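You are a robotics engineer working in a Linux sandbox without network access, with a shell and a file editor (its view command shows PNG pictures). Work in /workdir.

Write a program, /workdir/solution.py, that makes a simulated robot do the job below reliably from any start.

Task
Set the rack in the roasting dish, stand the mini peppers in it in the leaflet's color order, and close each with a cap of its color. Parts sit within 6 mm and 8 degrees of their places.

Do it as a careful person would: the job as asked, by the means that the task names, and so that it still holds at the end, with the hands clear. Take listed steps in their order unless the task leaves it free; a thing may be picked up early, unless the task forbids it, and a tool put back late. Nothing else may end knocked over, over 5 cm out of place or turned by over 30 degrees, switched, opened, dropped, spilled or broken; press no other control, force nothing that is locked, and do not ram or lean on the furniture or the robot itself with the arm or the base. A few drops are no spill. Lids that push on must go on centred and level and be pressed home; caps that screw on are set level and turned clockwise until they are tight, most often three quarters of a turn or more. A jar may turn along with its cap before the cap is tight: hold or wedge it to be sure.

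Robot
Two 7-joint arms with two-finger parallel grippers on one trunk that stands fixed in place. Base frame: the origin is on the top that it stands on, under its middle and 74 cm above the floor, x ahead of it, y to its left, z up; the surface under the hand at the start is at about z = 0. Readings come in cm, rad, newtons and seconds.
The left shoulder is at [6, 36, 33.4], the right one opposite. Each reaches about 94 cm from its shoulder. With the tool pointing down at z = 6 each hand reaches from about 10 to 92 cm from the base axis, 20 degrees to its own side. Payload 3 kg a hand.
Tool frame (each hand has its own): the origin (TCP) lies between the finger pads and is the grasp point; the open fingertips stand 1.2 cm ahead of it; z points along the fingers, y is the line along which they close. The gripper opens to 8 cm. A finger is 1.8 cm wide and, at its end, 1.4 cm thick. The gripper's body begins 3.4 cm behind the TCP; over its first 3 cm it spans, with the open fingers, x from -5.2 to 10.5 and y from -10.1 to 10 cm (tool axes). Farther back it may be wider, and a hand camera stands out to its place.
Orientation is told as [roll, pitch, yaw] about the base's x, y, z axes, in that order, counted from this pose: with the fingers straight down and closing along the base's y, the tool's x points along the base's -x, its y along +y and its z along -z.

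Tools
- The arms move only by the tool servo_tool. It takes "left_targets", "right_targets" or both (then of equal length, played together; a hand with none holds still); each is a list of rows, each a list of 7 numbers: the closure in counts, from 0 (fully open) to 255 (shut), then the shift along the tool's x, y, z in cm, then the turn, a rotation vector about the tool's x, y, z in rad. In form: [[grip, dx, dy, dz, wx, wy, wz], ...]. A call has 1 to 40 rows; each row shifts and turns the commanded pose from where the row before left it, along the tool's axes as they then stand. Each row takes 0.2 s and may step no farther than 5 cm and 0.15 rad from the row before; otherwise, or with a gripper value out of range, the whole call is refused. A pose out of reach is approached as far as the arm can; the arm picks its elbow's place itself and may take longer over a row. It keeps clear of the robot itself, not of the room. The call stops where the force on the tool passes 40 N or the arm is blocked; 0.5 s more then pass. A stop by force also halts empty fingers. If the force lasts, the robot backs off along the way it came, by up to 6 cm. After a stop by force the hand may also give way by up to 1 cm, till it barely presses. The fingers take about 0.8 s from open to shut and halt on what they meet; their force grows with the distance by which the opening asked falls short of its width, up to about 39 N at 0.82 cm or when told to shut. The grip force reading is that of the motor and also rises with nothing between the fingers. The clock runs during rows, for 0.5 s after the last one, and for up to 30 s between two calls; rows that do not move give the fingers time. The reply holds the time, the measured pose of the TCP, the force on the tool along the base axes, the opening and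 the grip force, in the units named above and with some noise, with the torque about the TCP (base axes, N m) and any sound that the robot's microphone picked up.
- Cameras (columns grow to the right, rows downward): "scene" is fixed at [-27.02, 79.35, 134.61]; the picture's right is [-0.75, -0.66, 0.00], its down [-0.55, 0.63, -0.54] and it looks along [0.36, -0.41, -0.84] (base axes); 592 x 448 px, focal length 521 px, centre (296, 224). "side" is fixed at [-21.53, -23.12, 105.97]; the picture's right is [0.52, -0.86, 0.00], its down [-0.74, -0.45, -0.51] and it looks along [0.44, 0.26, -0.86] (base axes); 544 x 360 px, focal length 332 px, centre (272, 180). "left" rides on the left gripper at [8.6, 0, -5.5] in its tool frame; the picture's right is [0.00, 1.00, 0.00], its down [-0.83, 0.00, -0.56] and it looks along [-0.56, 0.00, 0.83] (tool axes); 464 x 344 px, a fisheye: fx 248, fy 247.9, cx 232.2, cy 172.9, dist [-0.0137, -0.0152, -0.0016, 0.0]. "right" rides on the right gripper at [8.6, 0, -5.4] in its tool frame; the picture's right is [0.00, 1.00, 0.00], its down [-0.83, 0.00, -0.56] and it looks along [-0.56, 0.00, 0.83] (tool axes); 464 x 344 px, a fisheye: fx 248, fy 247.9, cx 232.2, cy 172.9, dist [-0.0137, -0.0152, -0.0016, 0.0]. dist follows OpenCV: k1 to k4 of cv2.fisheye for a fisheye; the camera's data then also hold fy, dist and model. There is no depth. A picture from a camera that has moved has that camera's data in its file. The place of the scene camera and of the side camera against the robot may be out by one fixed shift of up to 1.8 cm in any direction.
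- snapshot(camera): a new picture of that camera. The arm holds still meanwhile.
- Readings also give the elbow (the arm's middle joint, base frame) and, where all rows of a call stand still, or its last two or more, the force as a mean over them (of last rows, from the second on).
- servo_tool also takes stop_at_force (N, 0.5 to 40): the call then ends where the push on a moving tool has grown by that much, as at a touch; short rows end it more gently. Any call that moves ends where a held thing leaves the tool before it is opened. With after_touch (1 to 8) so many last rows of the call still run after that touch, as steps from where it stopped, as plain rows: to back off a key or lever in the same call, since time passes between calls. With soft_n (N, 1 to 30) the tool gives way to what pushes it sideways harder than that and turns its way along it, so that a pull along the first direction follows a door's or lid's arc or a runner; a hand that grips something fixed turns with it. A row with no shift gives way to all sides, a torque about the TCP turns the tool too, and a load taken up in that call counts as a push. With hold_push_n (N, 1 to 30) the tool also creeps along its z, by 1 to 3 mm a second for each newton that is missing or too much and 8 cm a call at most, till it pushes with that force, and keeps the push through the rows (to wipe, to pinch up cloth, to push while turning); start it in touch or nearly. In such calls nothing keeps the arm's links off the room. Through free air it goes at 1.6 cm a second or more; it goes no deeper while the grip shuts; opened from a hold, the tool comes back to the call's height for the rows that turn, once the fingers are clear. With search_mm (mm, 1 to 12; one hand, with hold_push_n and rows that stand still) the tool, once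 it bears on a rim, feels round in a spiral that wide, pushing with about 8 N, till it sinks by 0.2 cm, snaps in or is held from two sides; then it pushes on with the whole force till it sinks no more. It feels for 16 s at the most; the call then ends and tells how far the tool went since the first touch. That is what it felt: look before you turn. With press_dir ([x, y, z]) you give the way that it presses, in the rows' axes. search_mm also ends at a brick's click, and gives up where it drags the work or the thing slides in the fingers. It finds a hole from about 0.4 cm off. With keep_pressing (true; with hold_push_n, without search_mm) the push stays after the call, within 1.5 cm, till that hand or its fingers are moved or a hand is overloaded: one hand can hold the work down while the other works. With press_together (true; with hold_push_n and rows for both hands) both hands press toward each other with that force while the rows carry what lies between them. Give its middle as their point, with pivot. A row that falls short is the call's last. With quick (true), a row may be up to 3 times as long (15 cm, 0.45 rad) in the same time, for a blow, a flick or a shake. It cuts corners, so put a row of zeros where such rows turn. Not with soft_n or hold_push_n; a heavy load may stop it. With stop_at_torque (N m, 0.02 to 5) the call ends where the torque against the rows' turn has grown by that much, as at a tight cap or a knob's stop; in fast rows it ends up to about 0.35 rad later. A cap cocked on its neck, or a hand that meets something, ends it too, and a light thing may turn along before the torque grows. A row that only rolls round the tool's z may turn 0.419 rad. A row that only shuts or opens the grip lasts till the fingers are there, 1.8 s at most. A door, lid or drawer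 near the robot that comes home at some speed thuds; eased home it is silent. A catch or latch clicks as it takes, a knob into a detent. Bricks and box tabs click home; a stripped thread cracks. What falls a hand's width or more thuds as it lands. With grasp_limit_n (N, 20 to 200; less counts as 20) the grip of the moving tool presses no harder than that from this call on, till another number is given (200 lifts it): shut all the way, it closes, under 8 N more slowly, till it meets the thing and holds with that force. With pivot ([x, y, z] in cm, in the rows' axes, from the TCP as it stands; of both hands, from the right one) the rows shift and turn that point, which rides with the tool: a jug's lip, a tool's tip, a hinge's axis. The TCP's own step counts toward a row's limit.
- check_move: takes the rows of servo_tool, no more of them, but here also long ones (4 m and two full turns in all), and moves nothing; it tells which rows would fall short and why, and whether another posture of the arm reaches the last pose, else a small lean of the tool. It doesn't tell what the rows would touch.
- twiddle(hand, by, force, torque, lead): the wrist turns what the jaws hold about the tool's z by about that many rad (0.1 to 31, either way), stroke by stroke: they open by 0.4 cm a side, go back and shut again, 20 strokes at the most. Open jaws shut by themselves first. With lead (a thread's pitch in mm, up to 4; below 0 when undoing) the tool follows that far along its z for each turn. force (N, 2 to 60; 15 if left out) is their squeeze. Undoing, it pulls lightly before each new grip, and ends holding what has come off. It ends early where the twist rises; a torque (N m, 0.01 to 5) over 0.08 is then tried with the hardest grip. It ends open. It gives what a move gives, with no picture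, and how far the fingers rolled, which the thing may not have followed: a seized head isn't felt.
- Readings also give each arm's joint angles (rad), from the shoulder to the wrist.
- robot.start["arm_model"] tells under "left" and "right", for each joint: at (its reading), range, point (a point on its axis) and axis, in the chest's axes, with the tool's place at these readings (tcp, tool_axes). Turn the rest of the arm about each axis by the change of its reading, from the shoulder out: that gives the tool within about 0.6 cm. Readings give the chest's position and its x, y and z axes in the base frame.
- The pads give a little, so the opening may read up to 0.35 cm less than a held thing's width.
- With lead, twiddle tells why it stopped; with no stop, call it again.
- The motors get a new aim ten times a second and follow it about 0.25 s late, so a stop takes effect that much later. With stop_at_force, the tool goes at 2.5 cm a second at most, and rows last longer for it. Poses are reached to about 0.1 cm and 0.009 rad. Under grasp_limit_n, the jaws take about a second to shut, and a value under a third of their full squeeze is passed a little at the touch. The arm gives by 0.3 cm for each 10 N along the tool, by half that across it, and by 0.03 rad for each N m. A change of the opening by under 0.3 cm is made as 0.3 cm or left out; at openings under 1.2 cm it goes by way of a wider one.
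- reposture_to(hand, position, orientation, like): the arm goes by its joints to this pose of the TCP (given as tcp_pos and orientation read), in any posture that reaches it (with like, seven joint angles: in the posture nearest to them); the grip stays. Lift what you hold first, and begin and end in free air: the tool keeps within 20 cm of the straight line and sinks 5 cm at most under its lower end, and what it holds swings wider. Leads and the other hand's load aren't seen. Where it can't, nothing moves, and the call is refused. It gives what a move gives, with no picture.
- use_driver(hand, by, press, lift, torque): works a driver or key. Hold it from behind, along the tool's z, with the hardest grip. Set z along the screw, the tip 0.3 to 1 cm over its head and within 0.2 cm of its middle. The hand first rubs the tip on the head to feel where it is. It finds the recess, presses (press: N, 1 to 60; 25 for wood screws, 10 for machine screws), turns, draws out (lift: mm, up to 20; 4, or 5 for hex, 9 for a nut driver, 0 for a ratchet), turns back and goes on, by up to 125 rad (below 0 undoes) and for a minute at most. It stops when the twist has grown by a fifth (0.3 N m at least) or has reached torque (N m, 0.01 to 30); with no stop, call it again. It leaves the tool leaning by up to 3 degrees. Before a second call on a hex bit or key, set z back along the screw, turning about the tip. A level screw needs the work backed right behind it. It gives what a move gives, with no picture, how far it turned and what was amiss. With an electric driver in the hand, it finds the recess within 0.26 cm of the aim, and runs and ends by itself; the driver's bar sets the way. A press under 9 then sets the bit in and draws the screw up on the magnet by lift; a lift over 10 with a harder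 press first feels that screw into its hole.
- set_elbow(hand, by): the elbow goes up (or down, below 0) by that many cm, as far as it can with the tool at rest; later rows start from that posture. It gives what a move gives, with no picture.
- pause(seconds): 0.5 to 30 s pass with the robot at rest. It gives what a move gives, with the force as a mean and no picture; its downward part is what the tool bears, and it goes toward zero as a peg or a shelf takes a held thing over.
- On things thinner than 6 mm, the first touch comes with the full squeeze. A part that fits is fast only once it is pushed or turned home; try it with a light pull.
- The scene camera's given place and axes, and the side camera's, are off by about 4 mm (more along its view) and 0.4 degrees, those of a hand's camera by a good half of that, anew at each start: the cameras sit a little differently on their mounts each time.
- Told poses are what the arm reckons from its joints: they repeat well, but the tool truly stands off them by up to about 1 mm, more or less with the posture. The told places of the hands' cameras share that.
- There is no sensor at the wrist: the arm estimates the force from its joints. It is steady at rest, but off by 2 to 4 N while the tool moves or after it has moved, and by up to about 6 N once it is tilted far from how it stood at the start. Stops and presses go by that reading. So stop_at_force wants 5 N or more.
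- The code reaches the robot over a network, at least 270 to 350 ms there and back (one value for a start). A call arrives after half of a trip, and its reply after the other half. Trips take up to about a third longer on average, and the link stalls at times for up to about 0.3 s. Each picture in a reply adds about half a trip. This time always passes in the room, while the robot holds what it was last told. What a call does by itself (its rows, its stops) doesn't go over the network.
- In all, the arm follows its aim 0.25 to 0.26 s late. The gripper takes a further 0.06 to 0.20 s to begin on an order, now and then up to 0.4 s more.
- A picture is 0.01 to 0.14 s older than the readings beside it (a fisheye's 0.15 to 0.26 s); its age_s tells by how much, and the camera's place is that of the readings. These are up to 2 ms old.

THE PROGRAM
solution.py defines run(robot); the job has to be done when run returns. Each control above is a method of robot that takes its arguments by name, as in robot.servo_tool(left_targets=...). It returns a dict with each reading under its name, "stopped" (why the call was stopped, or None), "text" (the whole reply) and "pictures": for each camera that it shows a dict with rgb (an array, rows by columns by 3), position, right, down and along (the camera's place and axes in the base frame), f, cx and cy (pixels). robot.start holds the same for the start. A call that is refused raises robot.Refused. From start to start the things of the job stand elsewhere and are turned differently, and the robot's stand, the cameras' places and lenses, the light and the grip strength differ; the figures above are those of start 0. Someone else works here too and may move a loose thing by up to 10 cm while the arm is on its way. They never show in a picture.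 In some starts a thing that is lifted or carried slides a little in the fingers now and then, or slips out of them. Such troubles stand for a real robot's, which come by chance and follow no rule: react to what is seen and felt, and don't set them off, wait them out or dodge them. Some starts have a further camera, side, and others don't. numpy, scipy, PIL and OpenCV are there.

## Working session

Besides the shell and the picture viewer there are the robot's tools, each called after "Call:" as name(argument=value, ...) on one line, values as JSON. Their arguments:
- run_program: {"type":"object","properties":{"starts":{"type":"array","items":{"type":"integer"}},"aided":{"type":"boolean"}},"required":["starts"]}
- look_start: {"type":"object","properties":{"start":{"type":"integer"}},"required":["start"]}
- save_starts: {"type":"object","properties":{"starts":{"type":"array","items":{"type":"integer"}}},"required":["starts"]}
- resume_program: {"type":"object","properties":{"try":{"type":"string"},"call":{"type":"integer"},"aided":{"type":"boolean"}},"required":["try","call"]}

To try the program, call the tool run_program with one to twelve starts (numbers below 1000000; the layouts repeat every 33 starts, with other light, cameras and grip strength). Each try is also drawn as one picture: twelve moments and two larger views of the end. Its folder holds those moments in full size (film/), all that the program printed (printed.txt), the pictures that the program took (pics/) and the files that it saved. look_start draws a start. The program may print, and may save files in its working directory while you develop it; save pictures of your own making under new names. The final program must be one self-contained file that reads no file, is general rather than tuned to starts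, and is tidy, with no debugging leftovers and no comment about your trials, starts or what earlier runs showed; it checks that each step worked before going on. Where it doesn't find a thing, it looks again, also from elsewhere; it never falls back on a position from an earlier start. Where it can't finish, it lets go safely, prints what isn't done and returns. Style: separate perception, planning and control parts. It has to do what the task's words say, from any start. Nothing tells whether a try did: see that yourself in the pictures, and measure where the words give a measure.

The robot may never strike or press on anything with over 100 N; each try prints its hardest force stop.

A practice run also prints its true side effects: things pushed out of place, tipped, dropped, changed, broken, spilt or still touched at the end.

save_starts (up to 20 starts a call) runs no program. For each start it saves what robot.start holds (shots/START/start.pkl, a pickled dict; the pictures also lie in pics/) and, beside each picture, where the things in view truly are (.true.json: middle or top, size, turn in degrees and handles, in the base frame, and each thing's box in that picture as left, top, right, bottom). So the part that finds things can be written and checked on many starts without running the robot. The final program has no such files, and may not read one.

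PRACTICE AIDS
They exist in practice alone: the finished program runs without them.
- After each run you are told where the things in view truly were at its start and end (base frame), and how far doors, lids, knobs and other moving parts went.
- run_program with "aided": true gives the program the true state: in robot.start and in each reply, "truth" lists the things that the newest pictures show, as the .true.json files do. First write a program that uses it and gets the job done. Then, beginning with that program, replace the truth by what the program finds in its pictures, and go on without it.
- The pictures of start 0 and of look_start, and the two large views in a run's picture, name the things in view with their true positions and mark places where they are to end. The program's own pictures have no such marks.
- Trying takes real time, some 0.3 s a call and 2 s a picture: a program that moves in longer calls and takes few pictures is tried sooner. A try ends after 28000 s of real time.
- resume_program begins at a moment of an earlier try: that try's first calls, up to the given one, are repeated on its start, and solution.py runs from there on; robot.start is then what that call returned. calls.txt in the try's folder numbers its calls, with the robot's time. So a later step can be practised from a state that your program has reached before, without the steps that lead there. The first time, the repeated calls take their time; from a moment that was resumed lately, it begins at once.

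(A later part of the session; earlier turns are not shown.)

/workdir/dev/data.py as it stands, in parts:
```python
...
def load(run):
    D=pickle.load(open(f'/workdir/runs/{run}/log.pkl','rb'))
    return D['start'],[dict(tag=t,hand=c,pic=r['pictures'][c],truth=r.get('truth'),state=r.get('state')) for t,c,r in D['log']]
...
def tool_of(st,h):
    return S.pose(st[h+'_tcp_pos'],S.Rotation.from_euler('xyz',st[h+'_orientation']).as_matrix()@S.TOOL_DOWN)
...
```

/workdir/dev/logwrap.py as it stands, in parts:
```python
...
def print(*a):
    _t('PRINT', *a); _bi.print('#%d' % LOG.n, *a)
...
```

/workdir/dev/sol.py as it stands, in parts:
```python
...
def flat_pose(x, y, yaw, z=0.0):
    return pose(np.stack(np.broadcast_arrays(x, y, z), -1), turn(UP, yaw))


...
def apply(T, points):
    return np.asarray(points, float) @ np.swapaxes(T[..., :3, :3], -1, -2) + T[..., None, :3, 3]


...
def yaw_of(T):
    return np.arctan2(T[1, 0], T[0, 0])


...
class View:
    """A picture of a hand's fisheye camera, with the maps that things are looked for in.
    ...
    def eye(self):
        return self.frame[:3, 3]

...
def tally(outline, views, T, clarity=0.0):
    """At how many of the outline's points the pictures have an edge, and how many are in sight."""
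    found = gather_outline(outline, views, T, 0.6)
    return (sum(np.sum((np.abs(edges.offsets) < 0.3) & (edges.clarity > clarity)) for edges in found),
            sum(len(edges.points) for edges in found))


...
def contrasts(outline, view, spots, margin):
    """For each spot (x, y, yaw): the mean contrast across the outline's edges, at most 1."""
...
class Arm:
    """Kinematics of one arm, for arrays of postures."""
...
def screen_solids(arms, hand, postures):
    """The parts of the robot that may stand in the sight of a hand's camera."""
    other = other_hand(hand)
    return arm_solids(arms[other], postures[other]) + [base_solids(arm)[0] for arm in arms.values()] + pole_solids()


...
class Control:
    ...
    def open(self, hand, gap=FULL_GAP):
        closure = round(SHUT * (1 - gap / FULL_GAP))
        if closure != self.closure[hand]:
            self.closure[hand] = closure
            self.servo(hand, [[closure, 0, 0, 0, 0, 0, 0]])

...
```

```bash
cd /workdir; cat src/10_model.py; grep -n "corner" src/*.py | grep -v "^src/10_model"
```

```text
# ----------------------------------------------------------------------------------------------
# The things of the job
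# ----------------------------------------------------------------------------------------------

COLOURS = ("red", "orange", "yellow", "green")

DISH_HALF, DISH_RIM, DISH_FLOOR, DISH_WALL = (17.25, 9.5), 3.4, 0.4, 0.3
RACK_HALF, RACK_TOP = (16.65, 8.9), 2.4
KNOB_RADIUS, KNOB_TOP = 0.87, 5.0
HOLES, HOLE_RADIUS = grid((4.3, -4.3), (12.0, 4.0, -4.0, -12.0))[:, ::-1], 2.55
BOARD_HALVES, BOARD_TOP = ((16.4, 8.95), (15.85, 8.0)), 1.0
SHEET_WIDTH, SHEET_HEIGHT, SHEET_LEAN, SHEET_FOOT = 42.0, 29.7, np.radians(25), 20.0
PLAN_SCALE = (0.304, 0.318)     # of the leaflet's drawing of the rack from above


@dataclass(frozen=True, eq=False)
class Shape:
    """A kind of part. Its origin is the middle of its bottom, and its z points to its top."""
    name: str
    middle: float           # height of its middle
    profile: tuple = ()     # (height, radius) of the coloured skin, which has four lobes
    rests: tuple = (0.0,)   # tilts at which it lies still


RACK = Shape("rack", RACK_TOP)
PEPPER = Shape("pepper", 2.9, ((0.0, 1.25), (0.35, 1.74), (1.1, 2.07), (2.4, 2.36), (4.2, 2.55), (5.6, 2.5)),
               rests=(0.0, np.radians(85), np.pi))
CAP = Shape("cap", 1.2, ((0.7, 2.39), (1.2, 2.37), (1.67, 2.11), (2.03, 1.42)),
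            rests=(0.0, np.radians(27), np.radians(130)))
PLUG, CALYX, STEM = ((0.0, 1.35), (0.7, 1.65)), ((1.9, 1.0),), ((2.2, 0.5), (3.9, 0.8))
PEPPER_HEIGHT, LOBES = 5.6, 0.028
MOUTH = ((PEPPER_HEIGHT, 1.94),)


@dataclass(eq=False)
class Part:
    shape: Shape
    colour: str
    pose: np.ndarray
    views: list = field(default_factory=list)   # the latest pictures that show it at this pose
    score: float = 0.0                          # how well it matched them, up to 1
    proven: bool = False                        # seen well from two places, or held
    tint: float = 0.0                           # the evidence that it is orange rather than red

    @property
    def centre(self):
        return self.pose[:3, 3] + self.shape.middle * self.pose[:3, 2]

    @property
    def oddness(self):
        """From 0 at a tilt at which the part lies still to 1 at one at which it needs a prop."""
        return np.clip(np.abs(np.array(self.shape.rests) - tilt_of(self.pose)).min() / 0.3 - 0.5, 0, 1)

    @property
    def credit(self):
        return self.score - 0.15 * self.oddness

    def become(self, other):
        vars(self).update(vars(other))

    def add_tint(self, tint):
        self.tint += tint
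        if self.colour in ("red", "orange"):
            self.colour = "orange" if self.tint > 0 else "red"

    def __str__(self):
        return f"{self.colour} {self.shape.name}"


def atop(pepper):
    """The pose of a cap that closes an upright pepper."""
    mouth = apply(pepper.pose, [(0, 0, PEPPER_HEIGHT)])[0]
    return flat_pose(*mouth[:2], yaw_of(pepper.pose), DISH_FLOOR + PEPPER_HEIGHT - PLUG[1][0])


@dataclass
class World:
    """What is known of the table. Dish, rack and boards have their x along their long side."""
    corner: np.ndarray = field(default_factory=lambda: np.array([66.0, -51.0]))
    leaflet: np.ndarray = None
    order: list = None                              # the colour of each hole
    dish: np.ndarray = None
    rack: np.ndarray = None                         # None while it is carried
    boards: list = field(default_factory=list)      # (half sizes, pose)
    parts: list = field(default_factory=list)       # the peppers and caps that are not being carried
    doubts: set = field(default_factory=set)        # "dish" or "rack", if it may have been moved

    def without(self, part):
        return replace(self, rack=None if part.shape is RACK else self.rack,
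                       parts=[other for other in self.parts if other is not part])

    def rack_part(self):
        return Part(RACK, "steel", self.rack)

    def rack_seated(self):
        if self.rack is None:
            return False
        miss = to_local(self.dish, self.rack[:3, 3]) - DISH_FLOOR * UP
        return np.all(np.abs(miss) < (0.9, 0.9, 0.3)) and tilt_of(self.rack) < 0.02

    def in_dish(self, part):
        return within(self.dish, DISH_HALF, part.centre)

    def in_a_hole(self, part):
        """Whether the part is a pepper that stands on the dish's floor in one of the rack's holes."""
        return (part.shape is PEPPER and self.rack_seated() and tilt_of(part.pose) < 0.25
                and part.pose[2, 3] < DISH_FLOOR + 1.0
                and np.linalg.norm(to_local(self.rack, part.centre)[:2] - HOLES, axis=1).min() < 1.2)

    def is_capped(self, part):
        return part.shape is PEPPER and any(
            cap.shape is CAP and np.linalg.norm(to_local(part.pose, cap.centre) - (PEPPER_HEIGHT + 0.5) * UP) < 2.0
            for cap in self.parts)

    def pepper_under(self, part):
        """If the part is a cap that sits on a pepper in a hole, be it cocked: that pepper."""
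        if part.shape is CAP and tilt_of(part.pose) < 0.6:
            for pepper in filter(self.in_a_hole, self.parts):
                if np.linalg.norm(to_local(atop(pepper), part.centre) - CAP.middle * UP) < 1.5:
                    return pepper
        return None

    def seat(self, shape, hole):
        """Where the pepper of a hole belongs, or its cap."""
        if shape is PEPPER:
            return flat_pose(*apply(self.rack, [(*HOLES[hole], 0)])[0, :2], yaw_of(self.rack), DISH_FLOOR)
        return atop(self.seated(PEPPER, hole))

    def aim(self, shape, hole):
        """A seat, shifted within its play so that the offsets of rack, pepper and cap don't add up."""
        seat = self.seat(shape, hole)
        shifts = apply(self.dish, np.c_[HOLES, np.zeros(len(HOLES))]) - seat[:3, 3] * (1, 1, 0)
        shift = 0.5 * min(shifts, key=np.linalg.norm)
        return pose(shift * min(1.0, 0.15 / (np.linalg.norm(shift) + 1e-9))) @ seat

    def seated(self, shape, hole):
        """The part that sits as it should at a hole, or None."""
        if not self.rack_seated() or (shape is CAP and not self.seated(PEPPER, hole)):
            return None
        seat = self.seat(shape, hole)
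        for part in self.parts:
            miss = part.centre - apply(seat, [(0, 0, shape.middle)])[0]
            if (part.shape is shape and part.colour == self.order[hole] and np.linalg.norm(miss[:2]) < 0.9
                    and abs(miss[2]) < 0.5 and tilt_of(part.pose) < np.radians(8)):
                return part
        return None

    def open_holes(self, shape):
        return [hole for hole in range(len(HOLES)) if not self.seated(shape, hole)]

    def loose(self, shape):
        """The parts of a shape that have yet to be placed: of each colour the likeliest two in all."""
        placed = [self.seated(shape, hole) for hole in range(len(HOLES))]
        loose = []
        for colour in COLOURS:
            alike = [part for part in self.parts if part.shape is shape and part.colour == colour]
            alike.sort(key=lambda part: (part not in placed, not part.proven, -part.score))
            loose += [part for part in alike[:self.order.count(colour)] if part not in placed]
        return loose

    def missing(self, shape):
        return len(self.open_holes(shape)) - sum(part.proven for part in self.loose(shape))

    def next_shape(self):
        if not self.rack_seated():
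            return RACK
        return PEPPER if self.open_holes(PEPPER) else CAP

    def undone(self):
        if self.order is None:
            return ["the rack", "all peppers", "all caps"]
        return ["the rack"] * (not self.rack_seated()) + [
            f"{self.order[hole]} {shape.name} {hole + 1}" for shape in (PEPPER, CAP) for hole in self.open_holes(shape)]

src/20_view.py:98:        corners = cv2.convexHull(np.round(self.project(points) * 16).astype(np.int32))
src/20_view.py:99:        cv2.fillConvexPoly(image, corners, int(value), cv2.LINE_8, 4)
src/25_things.py:27:def rectangle(half, z, corner=1.0):
src/25_things.py:30:        side((corner - x, s * y, z), (x - corner, s * y, z), (0, s, 0)),
src/25_things.py:31:        side((s * x, corner - y, z), (s * x, y - corner, z), (s, 0, 0)))])
src/30_parts.py:290:            if size > 1.1 and np.sum(disc & (mask > 0)) > 0.7 * radius ** 2 and spot[0] < world.corner[0] + 3:
src/35_eyes.py:29:    corner = find(WALL_EDGES, grid(np.arange(56, 100, 2), np.arange(-90, -40, 2), [0]))
src/35_eyes.py:30:    if corner is not None:
src/35_eyes.py:31:        world.corner = corner[:2, 3]
src/35_eyes.py:34:        world.leaflet = find(SHEET_EDGES, spots[(spots[:, 0] > 26) & (spots[:, 0] < world.corner[0] - 10)])
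src/45_solids.py:82:    wall_x, wall_y = world.corner + (0.7, 0.0)
src/50_plan.py:119:    def rest(self, corner):
src/50_plan.py:122:        spots = [(x + ahead, max(y + np.sign(y) * 25, corner[1] + 17), z + 10) for ahead in (30, 36)]
src/60_transfer.py:21:    lean moves that spot toward the lower corner of pitched pads."""
src/80_job.py:205:        self.rests = {hand: self.space(hand).rest(self.world.corner) for hand in HANDS}
```

```bash
cd /workdir; cat dev/rp.py; echo ------; cat dev/q.py; echo ------; cat src/20_view.py; sed -n 70,100p src/45_solids.py
```

```text
"""helpers to replay planning on a logged world"""
import sys,time;sys.path.insert(0,'/workdir/dev')
from ov import *
np.set_printoptions(precision=2,suppress=True,linewidth=200)
def setup(run,i=None):
    D=getlog(run);i=len(D['log'])-1 if i is None else i
    W=mkworld(worldat(D,i));st=D['log'][i][2]['state']
    for p in W.parts: p.proven=p.score>0.8
    arms={h:S.Arm(D['start'],h) for h in S.HANDS};q={h:np.array(st[h+'_joint angles']) for h in S.HANDS}
    q0={h:np.array(D['start'][h+'_joint angles']) for h in S.HANDS}
    rests={h:S.Space(arms,h,q0,S.world_solids(W)).rest(W.corner) for h in S.HANDS}
    return W,S.Planner(arms,q,rests,{h:[] for h in S.HANDS})
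def near(W,x,y): return min(W.parts,key=lambda p:np.linalg.norm(p.centre[:2]-(x,y)))
def picks(W,P,p):
    print(p,p.centre,p.pose[:3,2])
    for h in S.HANDS:
        for g in S.GRIPS[p.shape]:
            ps=[x for x in P.picks(W,h,p,g) if x];b=S.cheapest(ps)
            print('  ',h,g.width,len(ps),b and (round(b.cost,1),b.tool[:3,2],b.tool[:3,1],b.gap))
------
from rp import *
import glob,pickle,os
out={}
for f in sorted(glob.glob('/workdir/runs/*/log.pkl')):
    run=f.split('/')[-2]
    if int(run[:3])<12: continue
    D=pickle.load(open(f,'rb'))
    if 'worlds' not in D or not D['worlds']: continue
    d=D['worlds'][min(D['worlds'])]
    n=int(run.split('start')[1])
    # keep the survey pictures for offline tests
    out[run]=dict(start={k:v for k,v in D['start'].items() if k!='pictures'},log=D['log'][:4],world=d)
    print(run[:3],n,'L%d'%(n%33),np.round(d['corner'],1),np.round(d['leaflet'][:2,3],1),len(d['boards']),end=' | ')
pickle.dump(out,open('/tmp/surveys.pkl','wb'))
------
# ----------------------------------------------------------------------------------------------
# Perception: pictures, edges and the fit of a pose to them
# ----------------------------------------------------------------------------------------------

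WARM, YELLOW, GREEN, DULL, HOLLOW, UNSURE = range(6)
LABELS = {"red": WARM, "orange": WARM, "yellow": YELLOW, "green": GREEN}


def ramp(value, low, high):
    return np.clip((value - low) / (high - low), 0.0, 1.0)


def colour_maps(u, v, value):
    """How surely each pixel is red or orange, yellow, green, or none of them.

    u is its share of red over green, v of green over blue. Glare pales a bright skin, while wood
    and stuffing are reddest in the shade; so the bounds go by the pixel's value and by the wood.
    """
    def by_value(*bounds):
        return np.interp(value, (60, 130, 200), bounds)

    wooden = (u > 0.08) & (u < 0.38) & (v > -0.05) & (v < 0.3) & (value > 35)
    wood = np.percentile(u[wooden], 90) if wooden.sum() > 2000 else 0.27
    margins = [np.minimum(u - by_value(0.17, 0.3, 0.55) * v - wood - by_value(0.13, 0.05, -0.06), u - 1.1 * v),
               np.minimum(v - 0.86 * u - by_value(0.12, 0.11, 0.06), u + 0.19 * v - 0.06),
               np.minimum(0.63 * v - u - by_value(0.09, 0.11, 0.13), 0.06 - u - 0.19 * v)]
    colours = [ramp(margin, -width, width) for margin, width in zip(margins, (0.06, 0.07, 0.07))]
    colours[YELLOW] *= 1 - cv2.dilate(colours[GREEN], np.ones((5, 5))) * (u < 0.12)
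    return np.stack(colours + [1 - np.max(colours, 0)]).astype(np.float32)


def finger_hulls(gap):
    """Convex pieces (tool frame) that cover what a hand's camera sees of its own gripper."""
    tip = np.vstack([grid((-1.05, 1.05), (-0.1, 1.6), (1.4,)), grid((-1.2, 1.2), (-0.1, 2.1), (-0.9,))])
    root = np.vstack([grid((-1.2, 1.2), (0.2, 2.1), (-0.6,)), grid((-1.3, 1.3), (1.0, 3.1), (-3.6,))])
    fingers = [(piece + (0, gap / 2, 0)) * (1, side, 1) for piece in (tip, root) for side in (1, -1)]
    return fingers + [grid((-2.3, 2.3), (y, y + 1.5), (-3.15, -6.0)) for y in np.arange(-10.5, 10, 1.5)]


class View:
    """A picture of a hand's fisheye camera, with the maps that things are looked for in.

    Its masks tell where it shows the gripper (blind), a carried part and other parts (crowded).
    """

    def __init__(self, picture, hand, tool, gap, mount, screens=()):
        axes = np.array([picture["right"], picture["down"], picture["along"]], float).T
        self.hand, self.tool, self.screens = hand, tool, list(screens)
        self.told = pose(picture["position"], Rotation.from_matrix(axes).as_matrix())
        self.frame = self.told @ mount
        self.focal = np.array([picture["f"], picture["fy"]], float)
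        self.centre = np.array([picture["cx"], picture["cy"]], float)
        self.lens = np.r_[np.asarray(picture["dist"], float)[::-1], 1.0]

        self.rgb = r, g, b = cv2.split(cv2.GaussianBlur(picture["rgb"].astype(np.float32), (0, 0), 0.7))
        value = np.maximum(np.maximum(r, g), b) + 6
        self.chroma = np.stack([r - g, g - b]) / value
        self.colours = colour_maps(*self.chroma, value)
        self.maps = {"bright": np.log(value), "light": np.log(g + 6), "pale": np.log(b + 6),
                     "warm": np.log((r + 6) / (b + 6))}

        rows, columns = np.indices(value.shape)
        self.blind = (np.hypot(columns - self.centre[0], rows - self.centre[1]) > self.focal[0]).astype(np.uint8)
        self.carried, self.crowded = np.zeros_like(self.blind), np.zeros_like(self.blind)
        for hull in finger_hulls(gap):
            self.fill(self.blind, apply(tool, hull), 1)

    @property
    def eye(self):
        return self.frame[:3, 3]

    def faces(self, point):
        return dot(unit(point - self.eye), self.frame[:3, 2]) > 0.25

    def screened(self, points):
        """Whether one of the solids that the picture was told of hides each point."""
        rays = np.linspace(self.eye, points, 16)[1:-1]
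        return np.any([solid.distance(rays).min(0) < 1.0 for solid in self.screens], axis=0)

    def project(self, points):
        local = to_local(self.frame, points)
        across = np.linalg.norm(local[..., :2], axis=-1, keepdims=True) + 1e-9
        angle = np.arctan2(across, local[..., 2:])
        bent = angle * np.polyval(self.lens, np.minimum(angle, 1.3) ** 2)
        return local[..., :2] / across * bent * self.focal + self.centre

    def meet(self, pixels, height):
        """Where the rays of the pixels meet a level plane."""
        flat = (np.asarray(pixels, float) - self.centre) / self.focal
        bent = angle = np.linalg.norm(flat, axis=-1, keepdims=True) + 1e-9
        for _ in range(5):
            angle = bent / np.polyval(self.lens, angle ** 2)
        rays = np.concatenate([flat / bent * np.sin(angle), np.cos(angle)], -1) @ self.frame[:3, :3].T
        return self.eye + rays * (height - self.eye[2]) / np.minimum(rays[..., 2:], -1e-3)

    def fill(self, image, points, value):
        """Paint the convex outline of the points."""
        corners = cv2.convexHull(np.round(self.project(points) * 16).astype(np.int32))
        cv2.fillConvexPoly(image, corners, int(value), cv2.LINE_8, 4)


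def lookup(image, pixels, outside=0, order=0):
    return map_coordinates(image, (pixels[..., 1], pixels[..., 0]), order=order, cval=outside)


def falls(image, spots):
    """By how much the image falls at each spot of some search lines."""
    return -8.0 * gaussian_filter1d(lookup(image, spots, order=1), 1.6, axis=-1, order=1, mode="nearest")


def edge_offsets(fall, steps):
    """For each search line: where its nearest strong fall is, and how clear that is."""
    best = np.argmax((np.minimum(fall, 0.3 + 0.3 * fall) * np.exp(-(steps / steps[-1]) ** 2))[:, 1:-1], -1) + 1
    rows = np.arange(len(best))
    for _ in range(3):
        best = np.clip(best + np.sign(fall[rows, best + 1] - fall[rows, best - 1]).astype(int)
                       * (np.maximum(fall[rows, best + 1], fall[rows, best - 1]) > fall[rows, best]), 1, len(steps) - 2)
    before, peak, after = (fall[rows, best + shift] for shift in (-1, 0, 1))
    between = np.clip(0.5 * (before - after) / np.minimum(before - 2 * peak + after, -1e-6), -1, 1)
    return steps[best] + between * (steps[1] - steps[0]), ramp(peak, 0.04, 0.25)


@dataclass
class Edges:
    """Points of a model, and how far (cm, along normal) a picture's edges lie from them."""
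    view: View
    points: np.ndarray
    normals: np.ndarray
    offsets: np.ndarray
    clarity: np.ndarray
    weights: np.ndarray

    def levers(self, origin):
        return np.c_[self.normals, np.cross(self.points - origin, self.normals)]


def find_edges(view, points, normals, reach, signal):
    """Search across a contour. normals point out of it and across the line of sight."""
    pixels = view.project(points)
    per_cm = (view.project(points + 0.1 * normals) - pixels) / 0.1
    scale = np.linalg.norm(per_cm, axis=-1)
    half = int(2 * (reach * np.median(scale) + 3))
    steps = np.arange(-half, half + 1) / 2
    offsets, clarity = edge_offsets(signal(pixels[:, None] + steps[:, None] * unit(per_cm)[:, None]), steps)
    return Edges(view, points, normals, offsets / scale, clarity, clarity / (0.15 ** 2 + (1.5 / scale) ** 2))


def least_squares(rows, offsets, weights, stiffness, pull, reach):
    """The step that best explains the offsets, discounting outliers, against a spring."""
    step = np.zeros(rows.shape[1])
    for width in (2.0, 1.0, 0.6, 0.4):
        trust = weights / (1 + ((offsets - rows @ step) / (width * reach)) ** 2) ** 2
        step = np.linalg.solve(rows.T * trust @ rows + stiffness, rows.T @ (trust * offsets) + stiffness @ pull)
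    return step


def difference(T, start):
    """The change that nudged() needs to take the start to the pose."""
    return np.r_[T[:3, 3] - start[:3, 3], Rotation.from_matrix(T[:3, :3] @ start[:3, :3].T).as_rotvec()]


def springs(shift, spin, axes=np.eye(3)):
    """A stiffness that lets a pose move by about so much along and about the given axes."""
    both = np.kron(np.eye(2), axes)
    return both @ np.diag(1 / np.r_[shift, spin] ** 2) @ both.T


def fit_pose(T, gather, anchor, stiffness, reaches):
    """Move a pose onto the edges that gather(pose, reach) finds; springs tie it to anchor(pose)."""
    for reach in reaches:
        found = gather(T, reach)
        if not found:
            break
        T = nudged(T, least_squares(np.vstack([e.levers(T[:3, 3]) for e in found]),
                                    np.concatenate([e.offsets for e in found]),
                                    np.concatenate([e.weights for e in found]),
                                    stiffness, difference(anchor(T), T), reach))
    return T


            Solid(leaflet, (SHEET_FOOT - 4.5, 0, 13.0), (4.5, half, 13.0)),
            Solid(leaflet, (SHEET_FOOT / 2 + 2, 0, 4.0), (SHEET_FOOT / 2 - 2, half, 4.0))]


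def pole_solids():
    """The camera pole between the arms, and its clamp."""
    return [Solid(axis_pose((0.8, 0, 0), (-0.185, 0, 1)), (0, 0, 55), (0, 0, 55), 3.5),
            Solid(pose(), (-1, 0, 5.5), (3, 0, 5.5), 5.0)]


def room_solids(world):
    """The table, the walls, the window sill and the pole. The wall ahead stands just behind the table's edge."""
    wall_x, wall_y = world.corner + (0.7, 0.0)
    return [Solid(pose(), (0, 0, -50), (300, 300, 50)),
            Solid(pose(), (wall_x + 50, 0, 0), (50, 300, 300)),
            Solid(pose(), (0, wall_y - 50, 0), (300, 50, 300)),
            Solid(pose(), (wall_x, 0, 27.5), (6.5, 300, 3.5))] + pole_solids()


def base_solids(arm):
    """An arm's column and, second, the wider zone round its foot that the robot keeps out of."""
    foot = pose((*arm.shoulder[:2], 0))
    return [Solid(foot, (0, 0, 15), (0, 0, 15), 6.5), Solid(foot, (0, 0, 7.7), (0, 0, 7.7), 10.7),
            Solid(foot, (-5, 0, 1.5), (6, 5, 1.5), 4.8)]


def arm_solids(arm, q):
    links, tool = arm.link_balls(q)
    return ([Solid(pose(), ball[:3], (0, 0, 0.85 * ball[3]), ball[3]) for ball in links]
            + [Solid(tool, (3.0, 0, -7.5), (8.3, 10.4, 8.8))])
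```

```bash
cd /workdir/dev; cat ov.py | head -60; cat > q.py <<'EOF'
from rp import *
import pickle
D=pickle.load(open('/tmp/surveys.pkl','rb'))
seen=set()
for run,d in D.items():
    n=int(run.split('start')[1]); w=d['world']
    L=w['leaflet']
    back=S.apply(L,[(S.SHEET_FOOT,s*21,0) for s in (1,-1)])[:,0].max()
    print(run[:3],n,'L%d'%(n%33),np.round(w['corner'],1),np.round(L[:2,3],1),round(np.degrees(S.yaw_of(L))),'back',round(back,1))
EOF
OMP_NUM_THREADS=1 python3 q.py | sort -k3,3V | awk '{printf "%s | ", $0; if (NR%2==0) print ""}'
```

```text
"""ov.py RUN cols scale idx... : pictures with the believed world drawn in"""
import sys,pickle,numpy as np,cv2
sys.path.insert(0,'/workdir/dev')
import data; from data import S,dots,bright; from mont import mont
SH={'pepper':S.PEPPER,'cap':S.CAP,'rack':S.RACK}
_c={}
def getlog(run):
    if run not in _c: _c[run]=pickle.load(open(f'/workdir/runs/{run}/log.pkl','rb'))
    return _c[run]
def mkworld(d):
    W=S.World(corner=d['corner'],leaflet=d['leaflet'],order=d['order'],dish=d['dish'],rack=d['rack'],boards=list(d['boards']))
    W.parts=[S.Part(SH[s],c,T,[],sc) for s,c,T,sc,n in d['parts']]
    return W
def worldat(D,i):
    ks=[k for k in D['worlds'] if k<=i]; return D['worlds'][max(ks) if ks else min(D['worlds'])]
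def mkview(D,i):
    t,h,r=D['log'][i];st=r['state'];d=worldat(D,i)
    v=S.View(r['pictures'][h],h,data.tool_of(st,h),st[h+'_finger_gap'],d['mounts'][h]);v.bgr=data.bgr(r['pictures'][h]);v.tag=t;v.state=st
    return v
COL={'red':(255,0,255),'orange':(0,200,255),'yellow':(255,255,255),'green':(255,255,0)}
def draw(W,v,load=None,sc=2):
    im=cv2.resize(bright(v.bgr),None,fx=sc,fy=sc,interpolation=cv2.INTER_CUBIC)
    if W.dish is not None: dots(im,v.project(S.DISH_EDGES.at(W.dish)[0]),(255,0,0),sc)
    if W.rack is not None: dots(im,v.project(S.RACK_EDGES.at(W.rack)[0]),(0,255,0),sc)
    for p in W.parts+([load] if load else []):
        if p.shape is S.RACK: dots(im,v.project(S.RACK_EDGES.at(p.pose)[0]),(0,255,0),sc);continue
        if S.dot(S.unit(p.centre-v.eye),v.frame[:3,2])<0.3: continue
        for pts,l in S.pieces(W,p,v.eye): dots(im,v.project(S.contour(v,pts,24)[0]),COL[p.colour],sc,0.8)
        u=v.project(p.centre)*sc;cv2.putText(im,'%s%.2f'%(p.shape.name[0],p.score),(int(u[0])-18,int(u[1])),0,0.42,(255,255,255),1,cv2.LINE_AA)
    return im
def show(run,idx,cols,scale,out='/workdir/view/a.png'):
    D=getlog(run);ims=[]
    for i in idx:
        d=worldat(D,i);W=mkworld(d);l=d['load']
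        ims.append(draw(W,mkview(D,i),l and S.Part(SH[l[0]],l[1],l[2],[],l[3])))
    mont(ims,cols,out,scale/2,[f'{i} {D["log"][i][0]} {D["log"][i][1]}' for i in idx])
if __name__=='__main__': show(sys.argv[1],[int(a) for a in sys.argv[4:]],int(sys.argv[2]),float(sys.argv[3]))
013 0 L0 [ 73.2 -58.8] [44.2  7.9] -4 back 65.5 | 013 1 L1 [ 73.5 -58.6] [49.2 13.6] -10 back 72.5 | 
023 34 L1 [ 72.7 -58.4] [49.  13.6] -10 back 72.3 | 016 2 L2 [ 72.6 -52.8] [46.  16.1] -5 back 67.7 | 
027 35 L2 [ 55.7 -54. ] [46.2 16.1] -5 back 67.9 | 016 3 L3 [ 73.6 -58.3] [49.9 14.1] 0 back 70.1 | 
020 3 L3 [ 73.7 -58.1] [49.9 14.1] 0 back 70.0 | 021 3 L3 [ 73.7 -58.1] [49.9 14.1] 0 back 70.1 | 
022 3 L3 [ 73.6 -58.2] [49.9 14.1] 0 back 70.0 | 024 36 L3 [ 72.9 -57.7] [49.5 14.3] 0 back 69.7 | 
014 4 L4 [ 72.9 -53.5] [45.7 15.5] 2 back 66.2 | 015 4 L4 [ 72.9 -53.6] [45.6 15.5] 2 back 66.2 | 
025 70 L4 [ 73.6 -53.8] [45.6 15.3] 2 back 66.2 | 017 5 L5 [ 67.4 -52.9] [40.8 15.7] 4 back 62.1 | 
014 6 L6 [ 72.6 -58.4] [46.3 15.2] 0 back 66.4 | 027 39 L6 [ 73.4 -58. ] [46.5 15.1] 0 back 66.5 | 
016 7 L7 [ 72.7 -52.5] [45.5 14.7] 6 back 67.6 | 017 7 L7 [ 72.6 -52.5] [45.5 14.7] 6 back 67.6 | 
025 73 L7 [ 73.1 -53.1] [45.8 14.7] 6 back 68.0 | 017 8 L8 [ 72.6 -58.3] [49.1 12.8] 4 back 70.5 | 
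023 41 L8 [ 73.4 -58.2] [49.3 13.2] 4 back 70.7 | 016 9 L9 [ 73.1 -58.5] [48.3 11. ] 9 back 71.5 | 
016 10 L10 [ 72.8 -58.1] [44.5 15.7] -1 back 64.7 | 025 76 L10 [ 73.2 -58. ] [44.4 16.5] 0 back 64.5 | 
017 11 L11 [ 72.8 -57.2] [49.4 19.3] -4 back 70.7 | 017 12 L12 [ 72.7 -57.8] [48.7 13.1] 5 back 70.6 | 
024 45 L12 [ 72.7 -57.6] [48.2 12.8] 5 back 70.1 | 017 13 L13 [ 68.2 -52.9] [43.2 22.6] -2 back 64.0 | 
018 14 L14 [ 72.6 -57.5] [48.3 16.3] -3 back 69.3 | 023 47 L14 [ 73.6 -58.2] [48.4 16.1] -3 back 69.3 | 
018 15 L15 [ 72.9 -58.1] [48.8 17.7] 3 back 70.0 | 018 16 L16 [ 67.8 -54.1] [41.3  9.7] 4 back 62.6 | 
025 82 L16 [ 67.9 -53.1] [41.3  9.7] 4 back 62.5 | 014 17 L17 [ 67.9 -57.8] [44.3 14.7] -5 back 66.0 | 
015 17 L17 [ 67.8 -57.8] [44.3 14.7] -5 back 66.0 | 016 17 L17 [ 67.9 -57.8] [44.3 14.7] -5 back 66.0 | 
025 83 L17 [ 68.  -57.8] [44.6 14.4] -5 back 66.4 | 026 116 L17 [ 67.9 -58. ] [44.3 14.8] -5 back 66.1 | 
026 149 L17 [ 68.2 -58.2] [44.7 14.7] -5 back 66.4 | 026 83 L17 [ 68.  -57.8] [44.6 14.5] -5 back 66.3 | 
018 18 L18 [ 73.3 -58.1] [48.1  9.6] 1 back 68.4 | 015 19 L19 [ 73.2 -68.2] [47.   2.1] -10 back 70.3 | 
025 85 L19 [ 73.5 -67.9] [47.   2.2] -10 back 70.3 | 018 20 L20 [ 67.6 -53. ] [43.6 17.1] 11 back 67.1 | 
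025 86 L20 [ 68.1 -53.8] [43.2 17.1] 11 back 66.8 | 018 21 L21 [ 73.1 -58.4] [46.   7.8] -3 back 67.0 | 
018 22 L22 [ 72.9 -57.8] [49.  14.7] 6 back 71.0 | 018 23 L23 [ 73.1 -58.2] [48.1 14.5] 5 back 69.9 | 
019 24 L24 [ 73.5 -58.5] [43.  14.2] -1 back 63.3 | 019 25 L25 [ 73.3 -63.4] [44.4  9.1] -2 back 64.9 | 
019 26 L26 [ 68.4 -52.9] [42.5 12.7] 10 back 66.0 | 019 27 L27 [ 72.9 -57.6] [50. 16.] -6 back 72.0 | 
020 27 L27 [ 72.9 -57.6] [50. 16.] -6 back 72.1 | 021 27 L27 [ 72.9 -57.6] [50.  16.1] -6 back 72.1 | 
024 60 L27 [ 73. -58.] [49.6 16. ] -6 back 71.7 | 025 93 L27 [ 73.5 -58.2] [49.8 16.1] -6 back 71.8 | 
014 28 L28 [ 68.  -52.9] [40.3 21.9] 0 back 60.4 | 015 28 L28 [ 67.9 -53. ] [40.3 21.9] 0 back 60.5 | 
025 94 L28 [ 67.4 -53.2] [39.9 22.4] -1 back 60.1 | 019 29 L29 [ 73.1 -58.7] [47.  16.7] -6 back 68.9 | 
019 30 L30 [ 73.3 -58.1] [46.3 17.1] 0 back 66.4 | 019 31 L31 [ 72.9 -57.8] [49.2 16. ] 7 back 71.6 | 
025 97 L31 [ 73.  -58.2] [49.5 15.8] 7 back 71.9 | 019 32 L32 [ 72.5 -58.3] [47.5 17.3] -10 back 70.7 | 
020 32 L32 [ 72.3 -58.3] [47.5 17.3] -10 back 70.8 | 021 32 L32 [ 72.3 -58.4] [47.5 17.2] -10 back 70.8 | 
022 32 L32 [ 72.3 -58.4] [47.5 17.2] -10 back 70.8 | 
```

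```bash
cd /workdir/dev; cat > q.py <<'EOF'
from rp import *
import pickle,data
D=pickle.load(open('/tmp/surveys.pkl','rb'))
def views_of(d):
    arms={h:S.Arm(d['start'],h) for h in S.HANDS}
    out=[]
    for t,h,r in d['log'][:3]:
        st=r['state']
        q={k:np.array(st[k+'_joint angles']) for k in S.HANDS}
        v=S.View(r['pictures'][h],h,data.tool_of(st,h),st[h+'_finger_gap'],np.eye(4),S.screen_solids(arms,h,q))
        v.bgr=data.bgr(r['pictures'][h]);out.append(v)
    return out
if __name__=='__main__':
  for run in ('027_start35','016_start2','017_start5'):
    d=D[run];vs=views_of(d)
    y=d['world']['corner'][1]
    print(run,d['world']['corner'])
    for x in np.arange(54,80,1.0):
        sp=np.array([[x,y,0.]])
        T=S.flat_pose(x,y,0)
        print(x,[ [round(float(S.contrasts(S.WALL_EDGES,v,sp,m)[0]),2) for v in vs] for m in (0.7,1.6,5)],S.tally(S.WALL_EDGES,vs,T))
EOF
OMP_NUM_THREADS=1 python3 q.py
```

```text
027_start35 [ 55.74 -54.01]
54.0 [[-0.0, -0.01, 0.0], [0.37, -0.01, 0.0], [0.39, 0.1, 0.0]] (np.int64(18), 121)
55.0 [[-0.02, 0.01, 0.0], [0.4, 0.03, 0.0], [0.44, 0.1, 0.0]] (np.int64(20), 122)
56.0 [[0.04, 0.05, 0.0], [0.45, 0.08, 0.0], [0.42, 0.1, 0.0]] (np.int64(49), 119)
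57.0 [[0.07, 0.05, 0.0], [0.44, 0.08, 0.0], [0.35, 0.08, 0.0]] (np.int64(36), 117)
58.0 [[0.01, 0.01, 0.0], [0.41, 0.06, 0.0], [0.33, 0.06, 0.0]] (np.int64(21), 116)
59.0 [[-0.01, 0.01, 0.0], [0.36, 0.03, 0.0], [0.33, 0.08, 0.0]] (np.int64(24), 114)
60.0 [[0.0, 0.03, 0.0], [0.32, 0.04, 0.0], [0.3, 0.1, 0.0]] (np.int64(25), 112)
61.0 [[0.01, 0.03, 0.0], [0.35, 0.02, 0.0], [0.32, 0.06, 0.0]] (np.int64(27), 110)
62.0 [[0.02, 0.0, 0.0], [0.36, 0.01, 0.0], [0.29, 0.02, 0.0]] (np.int64(36), 108)
63.0 [[0.01, -0.0, 0.0], [0.31, 0.01, 0.0], [0.24, 0.0, 0.0]] (np.int64(23), 107)
64.0 [[-0.01, 0.02, -0.0], [0.3, 0.0, -0.0], [0.26, 0.01, 0.0]] (np.int64(29), 105)
65.0 [[-0.0, -0.0, -0.0], [0.32, -0.02, -0.0], [0.29, 0.0, 0.0]] (np.int64(28), 104)
66.0 [[0.03, -0.02, -0.0], [0.29, -0.02, -0.0], [0.29, 0.02, 0.0]] (np.int64(26), 104)
67.0 [[0.01, -0.02, 0.0], [0.31, -0.02, 0.0], [0.33, 0.12, 0.0]] (np.int64(22), 103)
68.0 [[0.02, 0.0, 0.0], [0.32, -0.01, 0.0], [0.57, 0.24, 0.0]] (np.int64(22), 103)
69.0 [[0.04, 0.02, 0.0], [0.31, 0.04, 0.0], [0.74, 0.25, 0.01]] (np.int64(25), 103)
70.0 [[0.03, 0.04, -0.0], [0.35, 0.12, -0.0], [0.77, 0.25, 0.01]] (np.int64(33), 101)
71.0 [[0.07, 0.1, -0.0], [0.48, 0.23, 0.0], [0.77, 0.25, 0.02]] (np.int64(27), 99)
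72.0 [[0.25, 0.19, 0.0], [0.75, 0.28, 0.01], [0.73, 0.25, 0.02]] (np.int64(13), 96)
73.0 [[0.46, 0.18, 0.01], [0.75, 0.28, 0.02], [0.73, 0.25, 0.03]] (np.int64(36), 94)
74.0 [[0.4, 0.08, 0.01], [0.75, 0.19, 0.02], [0.73, 0.25, 0.03]] (np.int64(49), 92)
75.0 [[0.1, 0.03, 0.01], [0.57, 0.09, 0.02], [0.7, 0.24, 0.03]] (np.int64(14), 89)
76.0 [[0.01, 0.01, 0.01], [0.29, 0.05, 0.02], [0.73, 0.23, 0.03]] (np.int64(13), 87)
77.0 [[0.02, 0.02, 0.0], [0.24, 0.03, 0.01], [0.73, 0.21, 0.03]] (np.int64(14), 84)
78.0 [[0.03, 0.02, 0.0], [0.22, 0.04, 0.0], [0.68, 0.1, 0.03]] (np.int64(15), 82)
79.0 [[0.02, 0.01, 0.0], [0.22, 0.04, 0.0], [0.28, 0.09, 0.02]] (np.int64(13), 79)
016_start2 [ 72.62 -52.83]
54.0 [[0.45, -0.01, 0.0], [0.44, -0.02, 0.0], [0.36, 0.05, 0.0]] (np.int64(50), 123)
55.0 [[0.49, -0.01, 0.0], [0.48, -0.01, 0.0], [0.38, 0.04, 0.0]] (np.int64(49), 123)
56.0 [[0.52, 0.01, 0.0], [0.51, 0.03, 0.0], [0.35, 0.02, 0.0]] (np.int64(69), 122)
57.0 [[0.49, 0.04, 0.0], [0.48, 0.05, 0.0], [0.35, 0.01, 0.0]] (np.int64(62), 120)
58.0 [[0.42, 0.03, 0.0], [0.39, 0.05, 0.0], [0.3, 0.01, 0.0]] (np.int64(50), 118)
59.0 [[0.41, 0.0, 0.0], [0.37, 0.0, 0.0], [0.28, 0.02, 0.0]] (np.int64(51), 115)
60.0 [[0.43, -0.02, 0.0], [0.4, -0.02, 0.0], [0.27, 0.04, 0.0]] (np.int64(45), 113)
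61.0 [[0.43, -0.01, 0.0], [0.38, -0.0, 0.0], [0.2, 0.01, 0.0]] (np.int64(64), 110)
62.0 [[0.4, 0.03, 0.0], [0.37, 0.02, 0.0], [0.18, -0.0, 0.0]] (np.int64(56), 110)
63.0 [[0.36, 0.03, 0.0], [0.32, 0.03, 0.0], [0.2, -0.03, 0.0]] (np.int64(45), 110)
64.0 [[0.33, 0.02, -0.0], [0.28, 0.03, -0.0], [0.2, -0.02, 0.0]] (np.int64(51), 109)
65.0 [[0.36, 0.02, -0.0], [0.32, 0.03, -0.0], [0.24, -0.02, 0.0]] (np.int64(51), 109)
66.0 [[0.38, 0.03, 0.0], [0.35, 0.05, 0.0], [0.28, 0.01, 0.0]] (np.int64(50), 108)
67.0 [[0.34, 0.03, 0.0], [0.34, 0.05, 0.0], [0.43, 0.07, 0.01]] (np.int64(49), 108)
68.0 [[0.35, 0.04, 0.0], [0.35, 0.06, 0.0], [0.73, 0.27, 0.01]] (np.int64(50), 107)
69.0 [[0.36, 0.05, 0.0], [0.37, 0.07, 0.0], [0.77, 0.3, 0.01]] (np.int64(58), 107)
70.0 [[0.34, 0.04, 0.0], [0.47, 0.14, 0.0], [0.77, 0.3, 0.01]] (np.int64(46), 106)
71.0 [[0.48, 0.11, 0.0], [0.75, 0.28, 0.01], [0.76, 0.3, 0.02]] (np.int64(48), 106)
72.0 [[0.77, 0.24, -0.0], [0.8, 0.36, 0.01], [0.77, 0.3, 0.03]] (np.int64(33), 105)
73.0 [[0.64, 0.26, 0.01], [0.77, 0.4, 0.01], [0.73, 0.3, 0.03]] (np.int64(93), 103)
74.0 [[0.38, 0.19, 0.01], [0.64, 0.38, 0.02], [0.73, 0.3, 0.03]] (np.int64(33), 101)
75.0 [[0.29, 0.1, 0.01], [0.35, 0.22, 0.03], [0.73, 0.3, 0.03]] (np.int64(40), 98)
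76.0 [[0.26, 0.07, 0.01], [0.25, 0.16, 0.02], [0.73, 0.29, 0.03]] (np.int64(36), 96)
77.0 [[0.25, 0.07, 0.01], [0.25, 0.13, 0.01], [0.69, 0.27, 0.03]] (np.int64(29), 93)
78.0 [[0.25, 0.07, 0.0], [0.24, 0.12, 0.01], [0.35, 0.2, 0.03]] (np.int64(29), 90)
79.0 [[0.22, 0.06, 0.0], [0.21, 0.14, 0.01], [0.18, 0.1, 0.03]] (np.int64(26), 89)
017_start5 [ 67.45 -52.85]
54.0 [[0.43, -0.01, 0.0], [0.42, 0.01, 0.0], [0.29, 0.03, 0.0]] (np.int64(48), 124)
55.0 [[0.45, -0.0, 0.0], [0.45, -0.01, 0.0], [0.31, 0.03, 0.0]] (np.int64(57), 123)
56.0 [[0.49, -0.0, 0.0], [0.48, 0.0, 0.0], [0.28, 0.04, 0.0]] (np.int64(69), 121)
57.0 [[0.43, 0.02, 0.0], [0.42, 0.03, 0.0], [0.22, 0.02, 0.0]] (np.int64(60), 118)
58.0 [[0.39, 0.02, 0.0], [0.36, 0.04, 0.0], [0.24, 0.02, 0.0]] (np.int64(50), 116)
59.0 [[0.38, 0.02, -0.0], [0.34, 0.04, 0.0], [0.29, 0.05, 0.0]] (np.int64(57), 114)
60.0 [[0.37, 0.02, -0.0], [0.33, 0.04, -0.0], [0.3, 0.03, 0.0]] (np.int64(63), 112)
61.0 [[0.39, 0.02, -0.0], [0.37, 0.04, -0.0], [0.33, 0.07, 0.0]] (np.int64(54), 110)
62.0 [[0.4, 0.03, -0.0], [0.41, 0.05, -0.0], [0.56, 0.15, 0.0]] (np.int64(48), 108)
63.0 [[0.39, 0.04, 0.0], [0.4, 0.05, 0.0], [0.78, 0.32, 0.0]] (np.int64(45), 107)
64.0 [[0.4, 0.03, 0.0], [0.43, 0.04, 0.0], [0.8, 0.33, 0.0]] (np.int64(62), 108)
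65.0 [[0.41, 0.03, 0.0], [0.54, 0.09, 0.01], [0.8, 0.3, 0.01]] (np.int64(48), 106)
66.0 [[0.51, 0.08, 0.0], [0.77, 0.24, 0.01], [0.77, 0.3, 0.01]] (np.int64(45), 106)
67.0 [[0.77, 0.21, 0.0], [0.77, 0.35, 0.01], [0.77, 0.3, 0.01]] (np.int64(39), 106)
68.0 [[0.64, 0.29, 0.0], [0.8, 0.33, 0.0], [0.77, 0.27, 0.02]] (np.int64(78), 105)
69.0 [[0.36, 0.14, 0.0], [0.61, 0.3, 0.01], [0.73, 0.3, 0.02]] (np.int64(43), 106)
70.0 [[0.31, 0.03, 0.0], [0.37, 0.14, 0.0], [0.73, 0.26, 0.02]] (np.int64(39), 104)
71.0 [[0.32, 0.02, 0.0], [0.33, 0.04, 0.0], [0.77, 0.23, 0.02]] (np.int64(37), 104)
72.0 [[0.28, 0.02, 0.0], [0.3, 0.02, 0.01], [0.7, 0.26, 0.03]] (np.int64(33), 102)
73.0 [[0.28, 0.02, 0.0], [0.3, 0.05, 0.01], [0.39, 0.12, 0.03]] (np.int64(30), 100)
74.0 [[0.29, 0.02, 0.0], [0.3, 0.03, 0.01], [0.3, 0.0, 0.03]] (np.int64(29), 98)
75.0 [[0.25, 0.02, 0.01], [0.26, 0.01, 0.02], [0.26, 0.01, 0.03]] (np.int64(28), 95)
76.0 [[0.25, 0.01, 0.01], [0.26, 0.04, 0.03], [0.26, 0.01, 0.03]] (np.int64(27), 93)
77.0 [[0.25, 0.02, 0.01], [0.27, 0.03, 0.03], [0.27, -0.01, 0.03]] (np.int64(26), 91)
78.0 [[0.22, 0.01, 0.01], [0.23, 0.01, 0.02], [0.24, 0.01, 0.03]] (np.int64(25), 87)
79.0 [[0.22, 0.01, -0.0], [0.24, 0.04, 0.0], [0.24, 0.01, 0.04]] (np.int64(24), 84)
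```

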